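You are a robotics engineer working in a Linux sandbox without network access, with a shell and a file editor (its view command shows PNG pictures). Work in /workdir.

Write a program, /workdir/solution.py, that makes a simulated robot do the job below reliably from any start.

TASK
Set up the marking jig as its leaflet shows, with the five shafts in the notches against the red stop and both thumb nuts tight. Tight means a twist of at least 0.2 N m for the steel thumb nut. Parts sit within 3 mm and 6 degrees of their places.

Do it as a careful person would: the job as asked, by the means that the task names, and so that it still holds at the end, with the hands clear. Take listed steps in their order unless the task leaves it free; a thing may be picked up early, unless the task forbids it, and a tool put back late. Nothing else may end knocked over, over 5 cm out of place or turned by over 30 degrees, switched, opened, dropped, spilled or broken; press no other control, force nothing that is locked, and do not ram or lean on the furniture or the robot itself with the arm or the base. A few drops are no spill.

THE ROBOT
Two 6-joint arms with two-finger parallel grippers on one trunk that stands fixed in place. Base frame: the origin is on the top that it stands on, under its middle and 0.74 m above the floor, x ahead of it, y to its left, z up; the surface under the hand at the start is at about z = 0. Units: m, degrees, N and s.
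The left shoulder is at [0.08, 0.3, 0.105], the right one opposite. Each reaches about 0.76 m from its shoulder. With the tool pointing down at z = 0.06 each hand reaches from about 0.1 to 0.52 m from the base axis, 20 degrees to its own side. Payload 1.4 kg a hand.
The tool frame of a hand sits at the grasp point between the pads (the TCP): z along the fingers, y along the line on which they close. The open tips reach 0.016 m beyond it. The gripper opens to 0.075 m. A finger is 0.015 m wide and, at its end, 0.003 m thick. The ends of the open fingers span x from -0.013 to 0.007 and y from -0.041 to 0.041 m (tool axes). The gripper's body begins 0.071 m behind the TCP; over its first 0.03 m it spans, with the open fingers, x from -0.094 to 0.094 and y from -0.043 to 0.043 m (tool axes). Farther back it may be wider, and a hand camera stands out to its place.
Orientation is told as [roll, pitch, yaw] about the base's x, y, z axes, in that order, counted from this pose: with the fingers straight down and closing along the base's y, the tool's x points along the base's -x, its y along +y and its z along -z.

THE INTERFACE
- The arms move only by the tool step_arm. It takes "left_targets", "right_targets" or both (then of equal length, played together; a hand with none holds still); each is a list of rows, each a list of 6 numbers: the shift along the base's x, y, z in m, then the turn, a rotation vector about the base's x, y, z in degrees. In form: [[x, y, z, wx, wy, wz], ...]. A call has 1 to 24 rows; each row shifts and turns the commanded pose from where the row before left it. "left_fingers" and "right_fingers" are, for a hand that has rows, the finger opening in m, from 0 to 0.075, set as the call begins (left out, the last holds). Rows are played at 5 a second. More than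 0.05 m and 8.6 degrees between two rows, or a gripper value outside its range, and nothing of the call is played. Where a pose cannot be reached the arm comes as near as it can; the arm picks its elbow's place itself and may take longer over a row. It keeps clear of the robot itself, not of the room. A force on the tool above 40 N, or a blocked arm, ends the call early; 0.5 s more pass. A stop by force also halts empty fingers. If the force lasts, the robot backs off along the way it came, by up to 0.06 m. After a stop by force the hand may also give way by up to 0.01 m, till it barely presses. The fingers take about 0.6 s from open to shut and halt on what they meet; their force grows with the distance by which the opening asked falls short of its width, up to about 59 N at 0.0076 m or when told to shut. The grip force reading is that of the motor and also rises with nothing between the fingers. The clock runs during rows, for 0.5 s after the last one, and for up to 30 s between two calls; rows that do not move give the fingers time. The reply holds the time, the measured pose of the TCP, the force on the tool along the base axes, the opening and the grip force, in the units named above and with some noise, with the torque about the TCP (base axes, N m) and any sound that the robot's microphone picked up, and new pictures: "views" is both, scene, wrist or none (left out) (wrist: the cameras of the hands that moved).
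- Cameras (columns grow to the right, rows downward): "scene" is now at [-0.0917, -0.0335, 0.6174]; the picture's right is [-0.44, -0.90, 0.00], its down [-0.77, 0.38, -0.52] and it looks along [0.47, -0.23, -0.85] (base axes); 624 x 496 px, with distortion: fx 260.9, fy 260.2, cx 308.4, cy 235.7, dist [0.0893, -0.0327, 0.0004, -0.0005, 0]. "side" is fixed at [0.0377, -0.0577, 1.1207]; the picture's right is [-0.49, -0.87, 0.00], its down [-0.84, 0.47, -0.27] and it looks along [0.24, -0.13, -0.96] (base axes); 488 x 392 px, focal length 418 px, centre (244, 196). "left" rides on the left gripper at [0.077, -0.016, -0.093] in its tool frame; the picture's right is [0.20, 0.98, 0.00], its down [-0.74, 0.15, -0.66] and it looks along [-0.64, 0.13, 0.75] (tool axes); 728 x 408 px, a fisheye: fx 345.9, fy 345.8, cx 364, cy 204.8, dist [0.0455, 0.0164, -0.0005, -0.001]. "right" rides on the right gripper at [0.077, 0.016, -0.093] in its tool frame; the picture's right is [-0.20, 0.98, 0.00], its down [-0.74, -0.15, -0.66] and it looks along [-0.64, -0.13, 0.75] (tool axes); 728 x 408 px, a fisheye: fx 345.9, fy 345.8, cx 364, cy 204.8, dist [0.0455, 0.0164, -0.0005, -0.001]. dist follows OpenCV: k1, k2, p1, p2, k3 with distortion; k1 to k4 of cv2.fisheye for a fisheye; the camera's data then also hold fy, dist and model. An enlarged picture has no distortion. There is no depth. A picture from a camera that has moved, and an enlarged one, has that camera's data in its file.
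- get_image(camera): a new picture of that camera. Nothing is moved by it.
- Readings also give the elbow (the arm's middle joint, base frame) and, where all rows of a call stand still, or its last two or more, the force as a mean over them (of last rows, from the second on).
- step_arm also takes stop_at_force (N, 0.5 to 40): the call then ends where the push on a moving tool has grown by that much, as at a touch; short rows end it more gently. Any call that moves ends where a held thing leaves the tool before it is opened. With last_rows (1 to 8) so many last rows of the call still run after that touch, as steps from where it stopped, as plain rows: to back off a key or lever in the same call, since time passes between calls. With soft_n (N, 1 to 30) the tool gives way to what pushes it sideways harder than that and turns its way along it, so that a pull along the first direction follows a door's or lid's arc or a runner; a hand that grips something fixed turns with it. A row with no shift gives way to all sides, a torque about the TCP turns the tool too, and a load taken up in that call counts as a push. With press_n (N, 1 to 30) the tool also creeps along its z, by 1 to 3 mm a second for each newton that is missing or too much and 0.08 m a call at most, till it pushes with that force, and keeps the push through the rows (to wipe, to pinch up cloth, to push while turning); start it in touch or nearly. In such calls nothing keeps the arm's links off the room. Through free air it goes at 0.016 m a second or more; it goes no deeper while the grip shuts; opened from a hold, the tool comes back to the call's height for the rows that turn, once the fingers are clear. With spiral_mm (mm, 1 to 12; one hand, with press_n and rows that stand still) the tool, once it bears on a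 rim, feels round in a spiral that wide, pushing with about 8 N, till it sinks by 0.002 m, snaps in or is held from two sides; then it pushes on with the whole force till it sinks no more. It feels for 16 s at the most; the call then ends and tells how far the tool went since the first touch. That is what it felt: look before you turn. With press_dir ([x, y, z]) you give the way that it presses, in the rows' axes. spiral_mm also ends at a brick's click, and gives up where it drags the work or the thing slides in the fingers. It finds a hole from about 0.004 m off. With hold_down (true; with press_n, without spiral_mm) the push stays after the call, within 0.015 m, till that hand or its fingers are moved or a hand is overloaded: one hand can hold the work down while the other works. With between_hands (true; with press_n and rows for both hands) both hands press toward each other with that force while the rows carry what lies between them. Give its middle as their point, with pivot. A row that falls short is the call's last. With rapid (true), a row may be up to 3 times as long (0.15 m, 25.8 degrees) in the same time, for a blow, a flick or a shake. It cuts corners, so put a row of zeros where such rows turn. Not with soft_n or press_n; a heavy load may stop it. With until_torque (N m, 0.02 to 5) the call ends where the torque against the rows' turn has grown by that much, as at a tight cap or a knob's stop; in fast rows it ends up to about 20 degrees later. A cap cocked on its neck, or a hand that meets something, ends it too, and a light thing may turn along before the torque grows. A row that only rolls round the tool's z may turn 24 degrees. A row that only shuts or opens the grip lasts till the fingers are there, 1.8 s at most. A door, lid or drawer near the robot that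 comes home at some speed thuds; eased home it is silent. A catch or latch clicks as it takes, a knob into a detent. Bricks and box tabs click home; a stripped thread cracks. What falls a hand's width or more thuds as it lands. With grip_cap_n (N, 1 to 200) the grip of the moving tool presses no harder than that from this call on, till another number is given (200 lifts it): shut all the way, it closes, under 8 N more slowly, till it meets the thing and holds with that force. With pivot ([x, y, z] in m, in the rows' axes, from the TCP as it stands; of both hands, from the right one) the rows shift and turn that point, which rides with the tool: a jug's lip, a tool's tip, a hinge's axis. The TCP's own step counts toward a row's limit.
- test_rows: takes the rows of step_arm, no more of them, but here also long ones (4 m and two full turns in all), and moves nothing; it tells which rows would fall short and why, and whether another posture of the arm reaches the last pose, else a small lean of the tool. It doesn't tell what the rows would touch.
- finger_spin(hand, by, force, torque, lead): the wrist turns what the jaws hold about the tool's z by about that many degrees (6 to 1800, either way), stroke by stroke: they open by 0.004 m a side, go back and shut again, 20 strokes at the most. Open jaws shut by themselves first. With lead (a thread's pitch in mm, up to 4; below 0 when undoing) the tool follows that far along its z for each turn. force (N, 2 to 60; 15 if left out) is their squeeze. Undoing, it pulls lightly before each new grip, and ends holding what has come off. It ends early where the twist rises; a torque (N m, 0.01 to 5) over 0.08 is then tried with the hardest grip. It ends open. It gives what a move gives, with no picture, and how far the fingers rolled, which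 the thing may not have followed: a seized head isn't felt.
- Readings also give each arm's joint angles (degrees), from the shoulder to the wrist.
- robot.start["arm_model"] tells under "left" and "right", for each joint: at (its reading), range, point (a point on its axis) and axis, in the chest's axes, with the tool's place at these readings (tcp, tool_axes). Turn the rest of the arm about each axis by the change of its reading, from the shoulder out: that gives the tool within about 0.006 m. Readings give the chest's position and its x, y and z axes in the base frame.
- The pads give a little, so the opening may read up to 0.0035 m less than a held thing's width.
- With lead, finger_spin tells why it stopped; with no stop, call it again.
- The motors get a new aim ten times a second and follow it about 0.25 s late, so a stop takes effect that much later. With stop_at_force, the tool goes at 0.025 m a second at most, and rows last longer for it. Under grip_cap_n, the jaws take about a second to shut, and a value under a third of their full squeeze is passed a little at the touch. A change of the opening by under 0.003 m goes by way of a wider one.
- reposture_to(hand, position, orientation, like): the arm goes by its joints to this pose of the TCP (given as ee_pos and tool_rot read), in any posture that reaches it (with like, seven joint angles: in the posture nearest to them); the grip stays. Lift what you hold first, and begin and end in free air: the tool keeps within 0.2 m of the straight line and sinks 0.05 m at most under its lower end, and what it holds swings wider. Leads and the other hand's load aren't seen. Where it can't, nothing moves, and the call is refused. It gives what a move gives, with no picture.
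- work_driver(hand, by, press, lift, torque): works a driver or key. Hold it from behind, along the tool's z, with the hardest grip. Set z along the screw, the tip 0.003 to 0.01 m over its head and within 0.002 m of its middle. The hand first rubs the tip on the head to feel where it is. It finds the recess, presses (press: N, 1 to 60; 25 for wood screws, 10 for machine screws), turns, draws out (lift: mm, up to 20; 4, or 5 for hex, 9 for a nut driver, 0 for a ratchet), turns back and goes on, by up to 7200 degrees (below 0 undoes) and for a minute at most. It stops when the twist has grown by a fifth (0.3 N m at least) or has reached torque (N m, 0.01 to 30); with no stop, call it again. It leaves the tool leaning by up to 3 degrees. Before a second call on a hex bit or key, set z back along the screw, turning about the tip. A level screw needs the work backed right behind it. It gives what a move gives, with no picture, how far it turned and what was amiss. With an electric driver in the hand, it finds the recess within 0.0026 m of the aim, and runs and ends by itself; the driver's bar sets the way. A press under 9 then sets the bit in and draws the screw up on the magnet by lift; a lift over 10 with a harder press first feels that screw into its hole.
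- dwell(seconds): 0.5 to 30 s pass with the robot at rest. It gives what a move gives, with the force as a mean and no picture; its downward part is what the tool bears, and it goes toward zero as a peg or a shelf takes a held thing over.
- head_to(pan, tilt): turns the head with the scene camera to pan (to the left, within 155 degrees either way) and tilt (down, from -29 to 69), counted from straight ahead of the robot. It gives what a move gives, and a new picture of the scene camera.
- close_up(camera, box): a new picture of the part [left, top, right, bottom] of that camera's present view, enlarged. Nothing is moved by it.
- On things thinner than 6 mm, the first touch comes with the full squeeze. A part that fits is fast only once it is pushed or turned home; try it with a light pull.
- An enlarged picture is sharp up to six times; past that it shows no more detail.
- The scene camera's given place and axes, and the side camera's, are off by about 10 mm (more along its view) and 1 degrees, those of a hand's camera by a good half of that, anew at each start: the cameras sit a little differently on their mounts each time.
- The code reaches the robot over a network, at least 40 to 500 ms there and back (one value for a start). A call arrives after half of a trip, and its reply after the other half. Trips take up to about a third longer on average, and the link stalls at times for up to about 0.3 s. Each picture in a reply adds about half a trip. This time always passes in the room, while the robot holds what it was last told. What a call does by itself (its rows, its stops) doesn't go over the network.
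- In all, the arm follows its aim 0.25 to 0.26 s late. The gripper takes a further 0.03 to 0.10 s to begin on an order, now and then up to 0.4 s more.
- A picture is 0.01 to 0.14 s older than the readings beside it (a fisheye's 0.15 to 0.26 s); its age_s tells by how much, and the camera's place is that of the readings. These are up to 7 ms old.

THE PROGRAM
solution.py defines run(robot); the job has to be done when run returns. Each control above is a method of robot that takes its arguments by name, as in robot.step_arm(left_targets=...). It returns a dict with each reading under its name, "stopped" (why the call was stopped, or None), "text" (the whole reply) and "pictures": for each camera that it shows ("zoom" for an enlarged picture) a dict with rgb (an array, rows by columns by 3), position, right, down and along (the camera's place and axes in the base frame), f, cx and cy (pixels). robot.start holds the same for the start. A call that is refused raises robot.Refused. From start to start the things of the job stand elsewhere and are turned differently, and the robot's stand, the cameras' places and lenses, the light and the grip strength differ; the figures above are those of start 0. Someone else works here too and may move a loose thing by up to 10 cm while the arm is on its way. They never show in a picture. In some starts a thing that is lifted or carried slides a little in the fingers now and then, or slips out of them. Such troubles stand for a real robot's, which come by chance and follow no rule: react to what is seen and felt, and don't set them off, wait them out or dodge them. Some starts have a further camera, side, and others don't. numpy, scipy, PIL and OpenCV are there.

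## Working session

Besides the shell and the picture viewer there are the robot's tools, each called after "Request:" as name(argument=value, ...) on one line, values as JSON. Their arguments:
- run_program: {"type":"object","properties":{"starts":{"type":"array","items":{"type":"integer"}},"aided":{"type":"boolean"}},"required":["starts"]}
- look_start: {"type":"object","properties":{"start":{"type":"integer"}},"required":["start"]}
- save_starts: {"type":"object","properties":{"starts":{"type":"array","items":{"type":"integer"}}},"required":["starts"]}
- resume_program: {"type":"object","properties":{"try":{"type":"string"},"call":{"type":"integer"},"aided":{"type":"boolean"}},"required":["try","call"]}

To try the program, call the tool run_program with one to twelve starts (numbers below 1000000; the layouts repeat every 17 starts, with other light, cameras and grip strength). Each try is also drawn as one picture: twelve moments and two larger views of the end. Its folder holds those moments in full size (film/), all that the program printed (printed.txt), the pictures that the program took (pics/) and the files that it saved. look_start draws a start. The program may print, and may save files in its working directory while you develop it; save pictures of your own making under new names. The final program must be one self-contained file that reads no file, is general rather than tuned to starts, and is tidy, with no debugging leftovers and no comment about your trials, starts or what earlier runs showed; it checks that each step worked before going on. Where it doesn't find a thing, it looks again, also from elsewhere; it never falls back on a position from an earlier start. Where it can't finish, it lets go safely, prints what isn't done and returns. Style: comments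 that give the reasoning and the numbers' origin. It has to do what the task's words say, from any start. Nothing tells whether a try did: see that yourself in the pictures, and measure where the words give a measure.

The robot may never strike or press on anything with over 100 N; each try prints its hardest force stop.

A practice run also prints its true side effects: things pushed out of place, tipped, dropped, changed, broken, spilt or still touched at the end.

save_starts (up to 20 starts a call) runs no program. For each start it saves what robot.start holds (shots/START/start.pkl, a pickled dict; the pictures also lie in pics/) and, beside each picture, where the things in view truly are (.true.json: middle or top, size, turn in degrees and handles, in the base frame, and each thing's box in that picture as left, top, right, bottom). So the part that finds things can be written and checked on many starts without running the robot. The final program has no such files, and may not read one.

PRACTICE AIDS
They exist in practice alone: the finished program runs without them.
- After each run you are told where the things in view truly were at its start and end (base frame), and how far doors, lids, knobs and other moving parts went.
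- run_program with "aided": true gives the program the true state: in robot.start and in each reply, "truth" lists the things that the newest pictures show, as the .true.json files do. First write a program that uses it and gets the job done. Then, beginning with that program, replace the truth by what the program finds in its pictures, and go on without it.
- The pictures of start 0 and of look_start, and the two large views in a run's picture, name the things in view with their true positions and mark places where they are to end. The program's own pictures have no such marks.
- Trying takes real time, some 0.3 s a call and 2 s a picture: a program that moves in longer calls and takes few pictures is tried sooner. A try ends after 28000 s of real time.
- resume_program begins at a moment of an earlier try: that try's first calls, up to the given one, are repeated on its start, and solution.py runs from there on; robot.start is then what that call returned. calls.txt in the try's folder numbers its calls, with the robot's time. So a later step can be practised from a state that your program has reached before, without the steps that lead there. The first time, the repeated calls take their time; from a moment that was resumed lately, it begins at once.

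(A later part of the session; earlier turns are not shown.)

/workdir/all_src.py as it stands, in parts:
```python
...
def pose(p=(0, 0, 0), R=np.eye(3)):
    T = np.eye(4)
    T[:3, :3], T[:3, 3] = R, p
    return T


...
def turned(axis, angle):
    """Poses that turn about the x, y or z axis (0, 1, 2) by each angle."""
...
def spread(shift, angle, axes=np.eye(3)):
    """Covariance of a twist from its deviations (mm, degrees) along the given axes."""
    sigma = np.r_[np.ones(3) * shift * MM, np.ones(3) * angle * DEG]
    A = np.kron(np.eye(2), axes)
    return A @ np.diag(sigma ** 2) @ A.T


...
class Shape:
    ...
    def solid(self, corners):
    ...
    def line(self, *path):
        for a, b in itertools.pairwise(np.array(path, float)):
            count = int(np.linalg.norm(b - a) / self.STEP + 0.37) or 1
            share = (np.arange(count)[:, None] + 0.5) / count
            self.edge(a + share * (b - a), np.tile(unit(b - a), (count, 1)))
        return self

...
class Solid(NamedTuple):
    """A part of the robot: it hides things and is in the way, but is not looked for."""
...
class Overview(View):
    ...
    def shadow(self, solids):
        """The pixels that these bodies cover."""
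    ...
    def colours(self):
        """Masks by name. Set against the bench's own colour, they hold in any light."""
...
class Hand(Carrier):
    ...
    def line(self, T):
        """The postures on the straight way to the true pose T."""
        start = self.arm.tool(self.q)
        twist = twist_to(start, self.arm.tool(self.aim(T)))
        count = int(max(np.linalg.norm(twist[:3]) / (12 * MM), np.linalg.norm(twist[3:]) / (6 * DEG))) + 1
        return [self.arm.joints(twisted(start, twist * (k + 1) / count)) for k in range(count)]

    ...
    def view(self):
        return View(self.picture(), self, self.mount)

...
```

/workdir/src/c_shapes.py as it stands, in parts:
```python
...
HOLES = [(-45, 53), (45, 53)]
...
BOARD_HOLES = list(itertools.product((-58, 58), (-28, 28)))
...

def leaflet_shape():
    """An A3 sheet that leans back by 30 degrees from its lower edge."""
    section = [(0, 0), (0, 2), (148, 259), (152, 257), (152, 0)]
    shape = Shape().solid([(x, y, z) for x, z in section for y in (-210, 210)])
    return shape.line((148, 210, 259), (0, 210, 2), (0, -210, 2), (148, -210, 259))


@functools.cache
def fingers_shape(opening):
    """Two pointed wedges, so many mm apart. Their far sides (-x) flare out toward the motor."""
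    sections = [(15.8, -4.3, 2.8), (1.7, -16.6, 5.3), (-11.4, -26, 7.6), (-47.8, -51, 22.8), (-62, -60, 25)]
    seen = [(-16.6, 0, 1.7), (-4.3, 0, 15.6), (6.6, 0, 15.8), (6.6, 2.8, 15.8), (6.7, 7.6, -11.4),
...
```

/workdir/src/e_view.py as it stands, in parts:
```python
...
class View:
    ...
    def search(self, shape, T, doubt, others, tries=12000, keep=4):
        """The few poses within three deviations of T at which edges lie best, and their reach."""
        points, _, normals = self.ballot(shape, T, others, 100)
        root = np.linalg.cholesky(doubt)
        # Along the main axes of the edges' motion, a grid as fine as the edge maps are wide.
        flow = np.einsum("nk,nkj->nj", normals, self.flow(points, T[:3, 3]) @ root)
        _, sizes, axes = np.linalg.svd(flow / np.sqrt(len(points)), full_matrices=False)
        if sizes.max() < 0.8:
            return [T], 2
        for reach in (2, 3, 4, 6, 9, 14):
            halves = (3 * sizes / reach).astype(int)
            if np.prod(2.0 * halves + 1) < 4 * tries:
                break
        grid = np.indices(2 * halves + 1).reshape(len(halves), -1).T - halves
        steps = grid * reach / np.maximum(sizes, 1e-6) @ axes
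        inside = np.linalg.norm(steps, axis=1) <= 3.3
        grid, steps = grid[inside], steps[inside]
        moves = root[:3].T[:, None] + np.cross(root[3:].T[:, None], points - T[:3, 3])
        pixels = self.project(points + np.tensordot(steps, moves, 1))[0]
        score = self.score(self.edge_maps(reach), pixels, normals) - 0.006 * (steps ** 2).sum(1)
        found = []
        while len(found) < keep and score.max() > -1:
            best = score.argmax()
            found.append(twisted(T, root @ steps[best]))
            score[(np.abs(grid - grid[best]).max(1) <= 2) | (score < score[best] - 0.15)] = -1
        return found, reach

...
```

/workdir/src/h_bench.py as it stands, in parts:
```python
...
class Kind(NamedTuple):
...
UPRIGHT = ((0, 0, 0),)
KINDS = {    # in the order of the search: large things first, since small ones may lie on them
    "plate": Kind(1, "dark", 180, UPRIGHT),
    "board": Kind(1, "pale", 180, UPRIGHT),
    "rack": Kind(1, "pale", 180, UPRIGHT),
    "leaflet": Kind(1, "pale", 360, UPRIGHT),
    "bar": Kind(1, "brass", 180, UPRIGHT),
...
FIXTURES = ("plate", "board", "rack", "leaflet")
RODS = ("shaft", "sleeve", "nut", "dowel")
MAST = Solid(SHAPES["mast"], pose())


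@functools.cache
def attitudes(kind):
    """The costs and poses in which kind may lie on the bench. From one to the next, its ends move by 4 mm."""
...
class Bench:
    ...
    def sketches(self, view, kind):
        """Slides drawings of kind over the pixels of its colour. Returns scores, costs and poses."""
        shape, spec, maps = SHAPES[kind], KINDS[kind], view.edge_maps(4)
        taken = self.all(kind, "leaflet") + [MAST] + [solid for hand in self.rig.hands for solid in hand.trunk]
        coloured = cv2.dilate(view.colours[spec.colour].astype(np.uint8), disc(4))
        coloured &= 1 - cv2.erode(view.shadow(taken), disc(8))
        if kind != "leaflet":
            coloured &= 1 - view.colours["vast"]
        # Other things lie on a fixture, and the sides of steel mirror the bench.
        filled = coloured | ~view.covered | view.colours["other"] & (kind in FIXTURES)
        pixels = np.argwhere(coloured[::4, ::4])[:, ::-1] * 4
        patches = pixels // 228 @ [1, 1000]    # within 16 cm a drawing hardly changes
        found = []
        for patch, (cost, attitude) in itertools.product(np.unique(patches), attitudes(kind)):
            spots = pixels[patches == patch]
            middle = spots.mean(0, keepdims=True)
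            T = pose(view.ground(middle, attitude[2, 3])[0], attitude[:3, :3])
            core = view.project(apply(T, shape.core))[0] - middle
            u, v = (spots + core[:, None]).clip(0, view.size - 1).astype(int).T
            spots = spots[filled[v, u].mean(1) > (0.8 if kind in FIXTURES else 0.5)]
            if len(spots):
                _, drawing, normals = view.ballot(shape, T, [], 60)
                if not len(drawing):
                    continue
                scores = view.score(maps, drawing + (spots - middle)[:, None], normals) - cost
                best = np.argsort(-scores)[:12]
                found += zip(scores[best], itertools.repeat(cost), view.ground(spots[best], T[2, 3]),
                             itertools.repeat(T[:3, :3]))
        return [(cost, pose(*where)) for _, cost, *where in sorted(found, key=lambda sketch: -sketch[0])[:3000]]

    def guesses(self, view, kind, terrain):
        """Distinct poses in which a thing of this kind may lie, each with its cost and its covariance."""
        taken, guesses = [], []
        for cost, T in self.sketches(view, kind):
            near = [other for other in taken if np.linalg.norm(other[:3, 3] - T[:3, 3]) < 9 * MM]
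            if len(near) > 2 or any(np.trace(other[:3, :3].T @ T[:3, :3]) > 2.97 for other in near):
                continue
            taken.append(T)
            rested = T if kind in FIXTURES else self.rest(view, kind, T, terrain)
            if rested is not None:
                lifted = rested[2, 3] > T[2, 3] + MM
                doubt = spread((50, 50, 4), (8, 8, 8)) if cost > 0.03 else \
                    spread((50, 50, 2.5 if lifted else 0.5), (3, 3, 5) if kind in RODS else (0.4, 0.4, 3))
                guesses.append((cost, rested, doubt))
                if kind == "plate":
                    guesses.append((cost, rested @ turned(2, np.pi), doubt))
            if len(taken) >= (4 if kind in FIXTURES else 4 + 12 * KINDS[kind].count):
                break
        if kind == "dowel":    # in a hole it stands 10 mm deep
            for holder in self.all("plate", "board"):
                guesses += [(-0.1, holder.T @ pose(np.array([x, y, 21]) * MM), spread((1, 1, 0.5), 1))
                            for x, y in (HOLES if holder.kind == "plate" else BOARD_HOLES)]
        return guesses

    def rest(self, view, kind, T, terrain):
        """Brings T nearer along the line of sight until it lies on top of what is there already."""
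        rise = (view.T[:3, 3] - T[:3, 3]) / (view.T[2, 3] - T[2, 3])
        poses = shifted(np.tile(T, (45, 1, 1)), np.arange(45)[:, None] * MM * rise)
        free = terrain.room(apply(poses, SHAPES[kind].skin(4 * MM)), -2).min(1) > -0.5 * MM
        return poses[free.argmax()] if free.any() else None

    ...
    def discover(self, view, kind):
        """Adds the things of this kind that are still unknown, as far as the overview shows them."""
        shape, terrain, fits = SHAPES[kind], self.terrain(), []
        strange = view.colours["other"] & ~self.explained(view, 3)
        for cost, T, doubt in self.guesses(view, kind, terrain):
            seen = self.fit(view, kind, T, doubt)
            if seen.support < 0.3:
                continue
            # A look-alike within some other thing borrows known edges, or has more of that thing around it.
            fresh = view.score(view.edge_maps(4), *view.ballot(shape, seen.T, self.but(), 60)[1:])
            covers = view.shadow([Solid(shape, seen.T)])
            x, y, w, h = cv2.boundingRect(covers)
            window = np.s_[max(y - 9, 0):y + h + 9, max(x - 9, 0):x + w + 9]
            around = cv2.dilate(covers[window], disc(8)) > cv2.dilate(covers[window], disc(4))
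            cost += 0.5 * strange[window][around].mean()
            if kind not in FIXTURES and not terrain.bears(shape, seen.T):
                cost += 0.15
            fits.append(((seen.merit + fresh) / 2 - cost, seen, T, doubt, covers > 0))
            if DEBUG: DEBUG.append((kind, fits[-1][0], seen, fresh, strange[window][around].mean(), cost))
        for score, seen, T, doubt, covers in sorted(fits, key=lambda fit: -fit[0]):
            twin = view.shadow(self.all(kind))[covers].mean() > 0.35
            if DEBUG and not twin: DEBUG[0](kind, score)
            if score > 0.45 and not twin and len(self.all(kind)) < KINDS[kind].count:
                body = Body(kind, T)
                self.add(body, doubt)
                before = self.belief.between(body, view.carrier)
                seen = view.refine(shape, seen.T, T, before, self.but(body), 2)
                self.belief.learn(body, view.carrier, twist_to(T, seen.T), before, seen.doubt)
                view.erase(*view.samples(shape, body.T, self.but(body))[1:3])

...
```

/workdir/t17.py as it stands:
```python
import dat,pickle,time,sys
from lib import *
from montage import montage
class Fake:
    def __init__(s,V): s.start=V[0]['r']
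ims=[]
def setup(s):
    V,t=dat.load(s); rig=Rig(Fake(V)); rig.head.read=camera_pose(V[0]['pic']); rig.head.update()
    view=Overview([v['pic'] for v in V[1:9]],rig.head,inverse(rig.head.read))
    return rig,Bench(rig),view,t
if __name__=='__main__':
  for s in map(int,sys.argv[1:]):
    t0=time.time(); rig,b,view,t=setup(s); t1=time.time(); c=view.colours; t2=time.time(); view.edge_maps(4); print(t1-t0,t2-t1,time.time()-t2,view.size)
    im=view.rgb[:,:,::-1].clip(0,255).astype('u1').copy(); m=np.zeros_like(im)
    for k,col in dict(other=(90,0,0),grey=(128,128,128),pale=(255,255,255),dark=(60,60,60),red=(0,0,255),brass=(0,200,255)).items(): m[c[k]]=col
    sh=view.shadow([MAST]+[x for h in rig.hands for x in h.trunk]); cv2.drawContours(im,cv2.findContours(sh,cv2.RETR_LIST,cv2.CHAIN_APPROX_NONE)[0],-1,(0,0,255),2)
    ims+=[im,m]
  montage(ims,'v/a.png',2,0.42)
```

```bash
cd /workdir && python3 - <<'E'
p='src/h_bench.py'; s=open(p).read()
s=s.replace('''            rested = T if kind in FIXTURES else self.rest(view, kind, T, terrain)
            if rested is not None:
''','''            for rested in [T] if kind in FIXTURES else self.rests(view, kind, T, terrain):
''')
s=s.replace('''    def rest(self, view, kind, T, terrain):
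        """Brings T nearer along the line of sight until it lies on top of what is there already."""''','''    def rests(self, view, kind, T, terrain):
        """The poses on the line of sight to T at which a thing comes to lie on what is there already."""''')
s=s.replace("return poses[free.argmax()] if free.any() else None","return poses[free & np.r_[True, ~free[:-1]]]")
open(p,'w').write(s)
p='src/e_view.py'; s=open(p).read()
s=s.replace("if sizes.max() < 0.8:","if sizes.max(initial=0) < 0.8:")
open(p,'w').write(s)
E
(K="shaft" OMP_NUM_THREADS=1 python3 t18.py 4 > o1.txt & K="shaft leaflet" OMP_NUM_THREADS=1 python3 t18.py 1 5 > o2.txt; wait); cat o1.txt o2.txt | sed 's/\[[0-9, ]*, \([0-9]*\)\] plate/\1s plate/'
```

```text
4 33s plate[.81][.41] board[.79][.65] rack[.66][] leaflet[.96][] bar[.84][] stop[.85][] rail[.88 .85][.42] shaft[.93 .79 .77 .71 .7][.63] sleeve[.94 .84][] nut[.83 .74][.52] dowel[.99 .92][.6]
    shaft [290. 365.  20.] [ -1.62 -31.6    0.  ] 1 0
    nut [469.  290.   23.5] [ 1.94  1.7  -2.9 ] 2 0
shaft [162.75 291.86   5.95] [-0.78  0.63  0.02] [0.93 0.94 0.92 0.   0.   0.58] 74
shaft [298.44 589.84   5.99] [-0.02  1.   -0.01] [0.79 0.71 0.88 0.   0.   0.36] 48
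shaft [298.28 597.38   6.  ] [-0.02  1.    0.  ] [0.78 0.72 0.88 0.04 0.02 0.22] 41
shaft [173.71 187.96   5.89] [-0.68  0.74  0.01] [0.77 0.69 0.85 0.   0.   0.37] 105
shaft [160.07 287.19  14.34] [-0.83  0.49  0.25] [0.76 0.98 0.93 0.   0.19 0.6 ] 70
shaft [298.45 577.4    6.  ] [ 0.02  1.   -0.01] [0.72 0.69 0.81 0.05 0.03 0.26] 52
shaft [167.77 287.64   5.94] [-0.76  0.65 -0.01] [0.71 0.72 0.71 0.   0.   0.37] 73
shaft [280.31 344.58  19.99] [ 1.   -0.07  0.02] [0.71 0.76 0.65 0.   0.   0.89] 96
shaft [168.39 185.18  16.98] [-0.69  0.72  0.03] [0.7  0.88 0.91 0.   0.19 1.4 ] 103
shaft [159.39 288.16  13.82] [-0.73  0.68 -0.08] [0.7  0.88 0.91 0.   0.19 1.17] 72
shaft [276.68 280.48  19.96] [-1.    0.07 -0.03] [0.7  0.75 0.65 0.   0.   0.59] 93
shaft [277.2  280.87  19.18] [ 1.   -0.07  0.03] [0.69 0.75 0.62 0.   0.   0.99] 92
shaft [169.16 185.45  15.5 ] [-0.63  0.77 -0.1 ] [0.68 0.85 0.9  0.   0.19 0.99] 103
shaft [281.36 372.05  22.6 ] [ 1.    0.02 -0.02] [0.63 0.51 0.75 0.   0.   0.57] 92
shaft [291.85 588.91  16.29] [-0.13  0.98  0.18] [0.63 0.74 0.92 0.02 0.2  0.26] 44
shaft [292.32 568.5   16.14] [ 0.12  0.97 -0.22] [0.6  0.78 0.86 0.06 0.22 0.09] 44
1 33s plate[.74][] board[.83][] rack[.64][] leaflet[.62][] bar[.85][] stop[.88][] rail[.87 .82][.36] shaft[.78 .75 .69 .68 .68][.57] sleeve[.93 .92][.33] nut[.87 .8][.5] dowel[.94 .88][.63]
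    shaft [303. 361.  20.] [-11.13 -62.11  -0.68] 3 0
shaft [155.94 248.53   6.04] [-0.19  0.98  0.06] [0.78 0.75 0.82 0.   0.   1.07] 98
shaft [282.67 270.79  19.46] [-0.98  0.19 -0.04] [0.75 0.82 0.68 0.   0.   0.89] 99
shaft [ 602.36 -152.01    6.  ] [-0.99  0.15  0.01] [0.69 0.72 0.68 0.03 0.01 0.16] 32
shaft [288.37 302.46  19.34] [-0.98  0.2  -0.04] [0.68 0.76 0.6  0.   0.   0.98] 94
shaft [289.96 449.56   6.01] [0.34 0.94 0.02] [0.68 0.55 0.8  0.   0.   0.45] 92
shaft [279.71 268.69  24.02] [-0.98  0.19 -0.03] [0.67 0.78 0.66 0.   0.04 1.62] 101
shaft [285.6  300.27  23.61] [-0.98  0.19 -0.03] [0.63 0.76 0.6  0.   0.04 1.62] 96
shaft [288.24 440.54   5.97] [ 0.38  0.92 -0.  ] [0.58 0.56 0.66 0.06 0.03 0.58] 98
shaft [532.12 -51.34   5.99] [-0.04  1.    0.01] [0.57 0.53 0.72 0.1  0.05 0.21] 80
shaft [280.72 262.46  22.86] [ 1.   -0.01 -0.01] [0.56 0.49 0.63 0.   0.   0.19] 98
shaft [154.   238.14  13.81] [-0.04  0.97 -0.25] [0.55 0.74 0.75 0.   0.19 0.7 ] 90
shaft [152.3  248.7   13.75] [-0.09  0.98 -0.16] [0.55 0.73 0.75 0.   0.19 0.8 ] 90
shaft [289.32 451.07  15.8 ] [0.29 0.92 0.25] [0.54 0.65 0.82 0.   0.19 0.56] 87
shaft [290.07 266.97  24.03] [ 0.96 -0.   -0.28] [0.53 0.77 0.66 0.   0.19 0.64] 86
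shaft [284.18 291.34  24.15] [1.   0.02 0.04] [0.51 0.47 0.54 0.   0.   0.74] 101
shaft [288.   267.37  23.88] [-0.97  0.03  0.23] [0.49 0.7  0.66 0.   0.19 0.49] 88
leaflet [538.78  71.1   -0.94] [0. 0. 1.] [0.62 0.97 0.92 0.66 0.33 1.16] 214
leaflet [538.94  62.71  -1.21] [0. 0. 1.] [0.61 0.97 0.93 0.68 0.34 1.46] 216
leaflet [539.03  62.68  -1.17] [0. 0. 1.] [0.61 0.97 0.94 0.68 0.34 1.51] 217
leaflet [545.64  59.14   0.1 ] [-0. -0.  1.] [0.33 0.66 0.72 0.7  0.35 1.34] 214
5 36s plate[.81][.36] board[.88][.4] rack[.64][] leaflet[.69][] bar[.76][] stop[.86][] rail[.81 .76][.27] shaft[.95 .87 .78 .78 .77][.68] sleeve[.93 .93][.46] nut[.79 .55][.42] dowel[.93 .87][.62]
    shaft [115. -26.   6.] [154.2   11.95  13.6 ] 2 0
    nut [512. -56.  15.] [ 5.48  0.93 -3.45] 57 122
shaft [ -35.   -618.79    6.  ] [-0.72  0.69  0.01] [0.95 0.98 0.93 0.   0.   0.56] 19
shaft [ -27.55 -625.73    6.  ] [-0.73  0.69  0.01] [0.95 0.98 0.92 0.   0.   0.58] 21
shaft [296.59 151.     5.93] [0.99 0.11 0.03] [0.87 0.85 0.89 0.   0.   0.66] 92
shaft [268.09   3.52  18.69] [1.   0.07 0.04] [0.78 0.85 0.71 0.   0.   0.75] 91
shaft [272.64 -60.65  17.57] [1.   0.07 0.04] [0.78 0.84 0.72 0.   0.   0.87] 84
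shaft [269.53 -28.52  19.57] [1.   0.07 0.04] [0.77 0.83 0.71 0.   0.   1.06] 90
shaft [ -33.38 -611.3    16.27] [-0.8   0.57 -0.19] [0.77 0.98 0.93 0.   0.19 0.2 ] 18
shaft [ -42.09 -603.2    16.27] [-0.8   0.57 -0.19] [0.77 0.98 0.93 0.   0.19 0.19] 19
shaft [ -33.41 -611.24   16.26] [-0.62  0.76  0.21] [0.76 0.98 0.93 0.   0.19 0.01] 23
shaft [ -37.97 -607.05   16.28] [-0.62  0.76  0.21] [0.75 0.97 0.92 0.   0.19 0.08] 22
shaft [116.48 -43.15   6.08] [0.68 0.73 0.02] [0.68 0.56 0.8  0.   0.   0.39] 95
shaft [546.91 602.08   7.42] [ 0.02  1.   -0.  ] [0.65 0.63 0.68 0.   0.   0.3 ] 58
shaft [616.37 -36.82   5.98] [-1.    0.04 -0.01] [0.6  0.8  0.79 0.38 0.19 0.49] 64
shaft [299.71 150.13  13.48] [ 0.97  0.15 -0.21] [0.59 0.83 0.79 0.06 0.22 0.69] 83
shaft [112.28 -42.77  18.82] [ 0.71  0.7  -0.02] [0.58 0.71 0.84 0.   0.19 1.55] 116
shaft [276.25   4.14  22.33] [ 0.96  0.05 -0.27] [0.57 0.86 0.67 0.   0.19 0.77] 73
leaflet [545.91 491.74  -0.02] [0. 0. 1.] [0.69 0.82 0.83 0.26 0.13 0.2 ] 172
leaflet [560.47 623.06   0.05] [ 0. -0.  1.] [0.64 0.97 0.95 0.63 0.32 0.27] 120
leaflet [558.34 622.16   0.05] [ 0. -0.  1.] [0.64 0.96 0.96 0.63 0.32 0.25] 120
leaflet [556.1  467.35   0.01] [ 0. -0.  1.] [0.63 0.95 0.95 0.65 0.33 0.1 ] 173
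```

View /workdir/v/a.png

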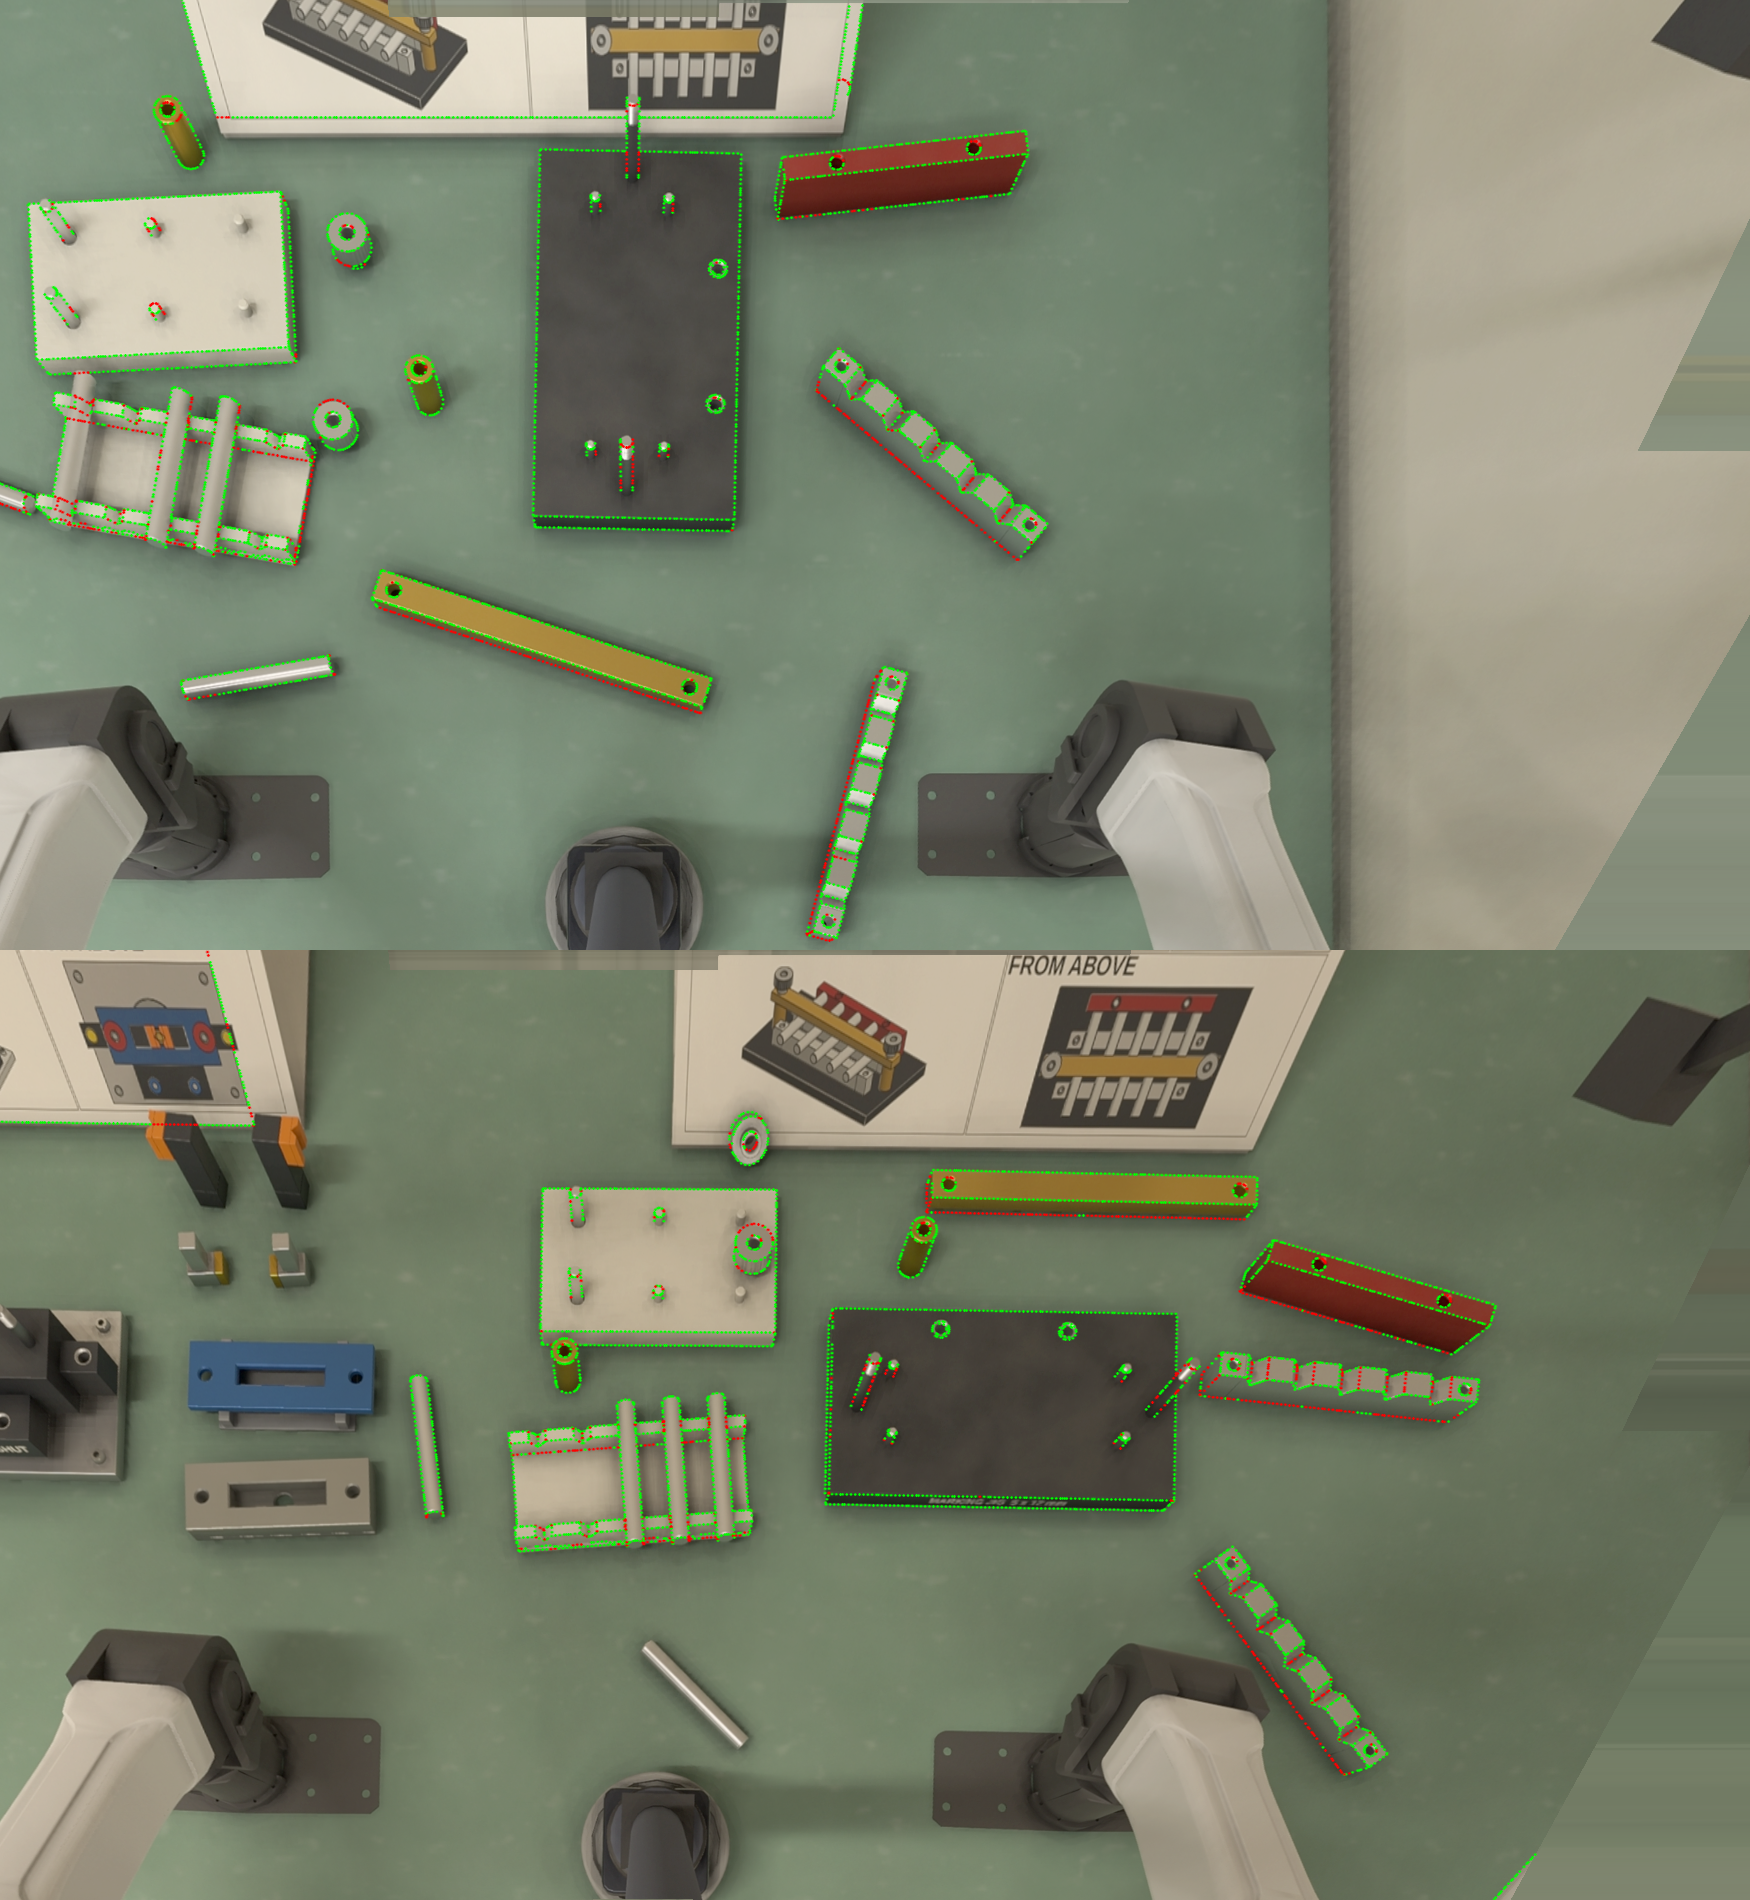

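```bash
cd /workdir && python3 - <<'E'
p='src/c_shapes.py'; s=open(p).read()
a=s.index("def leaflet_shape"); b=s.index("@functools.cache\ndef fingers_shape")
s=s[:a]+'''def leaflet_shape():
    """An A3 sheet that leans back by 30 degrees from its lower edge, with a frame printed 8.4 mm inside."""
    section = [(0, 0), (0, 2), (148, 259), (152, 257), (152, 0)]
    shape = Shape().solid([(x, y, z) for x, z in section for y in (-210, 210)])
    for inset in (0, 8.4):
        corners = [(297, 210 - inset), (inset, 210 - inset), (inset, inset - 210), (297, inset - 210)]
        shape.line(*[(0.5 * up, y, 2.1 + 0.866 * up) for up, y in corners])
    return shape


'''+s[b:]
open(p,'w').write(s)
p='src/h_bench.py'; s=open(p).read()
s=s.replace('"leaflet": Kind(1, "pale", 360, UPRIGHT),','"leaflet": Kind(2, "pale", 360, UPRIGHT),')
a=s.index('        if kind == "dowel":    # in a hole'); b=s.index("        return guesses")
s=s[:a]+'''        for holder in self.things:
            for T in SOCKETS.get((holder.kind, kind), []):
                guesses.append((-0.05, holder.T @ T, spread((2, 1, 0.5), 1)))
'''+s[b:]
s=s.replace('''MAST = Solid(''','''SOCKETS = {    # where things are kept: dowels 10 mm deep in holes, shafts in the rack's notches
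    ("plate", "dowel"): [pose(np.array([x, y, 21]) * MM) for x, y in HOLES],
    ("board", "dowel"): [pose(np.array([x, y, 21]) * MM) for x, y in BOARD_HOLES],
    ("rack", "shaft"): [pose(np.array([x, 0, 20]) * MM) @ turned(0, np.pi / 2) for x in NOTCHES],
}
MAST = Solid(''')
s=s.replace('''            if seen.support < 0.3:
                continue
''','''            covers = view.shadow([Solid(shape, seen.T)])
            if seen.support < 0.3 or kind != "leaflet" and view.covered[covers > 0].mean() < 0.9:
                continue
''').replace('''            covers = view.shadow([Solid(shape, seen.T)])
            x, y, w, h''','''            x, y, w, h''')
s=s.replace("if len(taken) >= (4 if kind in FIXTURES else 4 + 12 * KINDS[kind].count):","if len(taken) >= (4 if kind in FIXTURES else 12) * KINDS[kind].count:")
s=s.replace("filled = coloured | ~view.covered | view.colours[\"other\"] & (kind in FIXTURES)","filled = coloured | view.colours[\"other\"] & (kind in FIXTURES) | ~view.covered & (kind == \"leaflet\")")
open(p,'w').write(s)
E
(OMP_NUM_THREADS=1 python3 t18.py 0 1 2 3 4 5 6 7 > o1.txt 2>&1 & OMP_NUM_THREADS=1 python3 t18.py 8 9 10 11 12 13 14 15 16 > o2.txt 2>&1; wait); cat o1.txt o2.txt | sed 's/\[[0-9, ]*, \([0-9]*\)\] plate/\1s plate/'
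```

```text
0 35s plate[.84][] board[.85][] rack[.73][] leaflet[.95 .84][] bar[.81][] stop[.85][] rail[.82 .81][.29] shaft[.9 .88 .81 .81 .79][.55] sleeve[.95 .95][.49] nut[.88 .85][.54] dowel[.92 .87][.47]
1 33s plate[.74][] board[.83][] rack[.64][] leaflet[.92][] bar[.86][] stop[.87][] rail[.87 .83][] shaft[.78 .75 .73 .68 .67][.45] sleeve[.94 .91][.3] nut[.88 .78][.49] dowel[.89 .84][.48]
2 36s plate[.83][] board[.87][.37] rack[.64][] leaflet[.95 .8][] bar[.78][] stop[.84][] rail[.86 .85][] shaft[.86 .83 .82 .77 .77][.5] sleeve[.93 .89][.43] nut[.87 .86][.54] dowel[.81 .77][.45]
3 33s plate[.81][] board[.84][] rack[.65][] leaflet[.94][] bar[.84][] stop[.86][] rail[.82 .8][] shaft[.83 .76 .74 .74 .69][.48] sleeve[.91 .86][.27] nut[.88 .81][.53] dowel[.93 .86][.51]
    nut [389.  252.   23.5] [ 1.86  1.11 -2.76] 2 0
4 31s plate[.81][] board[.79][] rack[.66][] leaflet[.94][] bar[.84][] stop[.85][] rail[.88 .85][] shaft[.93 .78 .77 .71 .7][.52] sleeve[.94 .84][] nut[.83 .74][.53] dowel[.94 .86][.58]
    nut [469.  290.   23.5] [ 1.92  1.63 -2.92] 2 0
5 32s plate[.81][] board[.88][.4] rack[.64][] leaflet[.86][] bar[.76][] stop[.86][] rail[.81 .76][.24] shaft[.87 .82 .81 .81 .7][.53] sleeve[.93 .93][.47] nut[.78 .57][.55] dowel[.88 .82][.56]
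    nut [512. -56.  15.] [-88.68   0.03   7.46] 0 122
6 34s plate[.85][.19] board[.81][.34] rack[.64][] leaflet[.9 .8][] bar[.84][] stop[.86][] rail[.92 .83][] shaft[.84 .83 .8 .7 .66][.53] sleeve[.91 .91][.46] nut[.84 .81][.54] dowel[.86 .83][.51]
    sleeve [456.   92.   29.5] [ 12.13   2.1  -14.01] 2 0
    shaft [284. 258.   9.] [-2.7  -1.39  3.06] 2 24
7 39s plate[.83][] board[.85][.23] rack[.72][] leaflet[.93 .84][] bar[.78][] stop[.81][] rail[.8 .79][.31] shaft[.91 .88 .83 .81 .75][.56] sleeve[.94 .94][.48] nut[.86 .85][.51] dowel[.89 .81][.42]
8 37s plate[.8][] board[.89][.44] rack[.52][] leaflet[.95 .86][] bar[.78][] stop[.84][] rail[.84 .6][.19] shaft[.85 .83 .82 .8 .78][.58] sleeve[.95 .94][.46] nut[.84 .8][.58] dowel[.87 .83][.53]
    rail [ 399. -673.   11.] [30.15 11.54  0.13] 1 0
9 28s plate[.81][] board[.87][] rack[.72][] leaflet[.96][] bar[.81][] stop[.86][] rail[.86 .84][] shaft[.89 .87 .83 .76 .75][.45] sleeve[.93 .91][.32] nut[.82 .78][.5] dowel[.93 .85][.54]
10 34s plate[.83][] board[.84][.3] rack[.65][] leaflet[.95 .26][.25] bar[.8][] stop[.88][] rail[.83 .8][.19] shaft[.89 .84 .83 .79 .79][.56] sleeve[.96 .95][.45] nut[.87 .84][.52] dowel[.91 .87][.64]
11 35s plate[.82][] board[.86][.41] rack[.63][] leaflet[.94 .81][] bar[.8][] stop[.88][] rail[.85 .82][.37] shaft[.84 .83 .78 .78 .72][.59] sleeve[.94 .92][.44] nut[.85 .82][.52] dowel[.83 .79][.71]
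12 28s plate[.82][] board[.86][] rack[.66][] leaflet[.96][] bar[.85][] stop[.87][] rail[.88 .88][] shaft[.9 .85 .84 .81 .78][.4] sleeve[.94 .94][] nut[.88 .86][.51] dowel[.93 .9][.49]
    shaft [204. 460.   6.] [-0.37 -0.5  -0.03] 1 97
13 29s plate[.79][.34] board[.91][.42] rack[.7][] leaflet[.86 .27][.27] bar[.82][] stop[.82][] rail[.88 .83][.24] shaft[.9 .89 .86 .84 .69][.57] sleeve[.94 .92][.44] nut[.87 .84][.61] dowel[.87 .85][.46]
    shaft [132. 122.   6.] [-0.07 -0.64 -0.01] 3 44
14 31s plate[.84][] board[.84][] rack[.65][] leaflet[.95 .8][] bar[.76][] stop[.84][] rail[.81 .8][] shaft[.81 .8 .77 .74 .67][.5] sleeve[.95 .94][.47] nut[.88 .63][.55] dowel[.84 .81][.45]
    nut [398.  23.  12.] [-5.83 -0.22  4.03] 123 65
15 35s plate[.81][] board[.86][.42] rack[.6][] leaflet[.95 .76][] bar[.81][] stop[.88][] rail[.81 .79][] shaft[.83 .82 .8 .79 .78][.5] sleeve[.96 .94][.42] nut[.86 .84][.51] dowel[.79 .75][.54]
16 31s plate[.83][] board[.85][] rack[.58][] leaflet[.94][] bar[.82][] stop[.84][] rail[.89 .87][] shaft[.85 .81 .78 .76 .75][.47] sleeve[.92 .64][] nut[.91 .79][.49] dowel[.92 .86][.53]
    nut [421.  289.   23.5] [ 2.08  1.42 -3.26] 2 0
```

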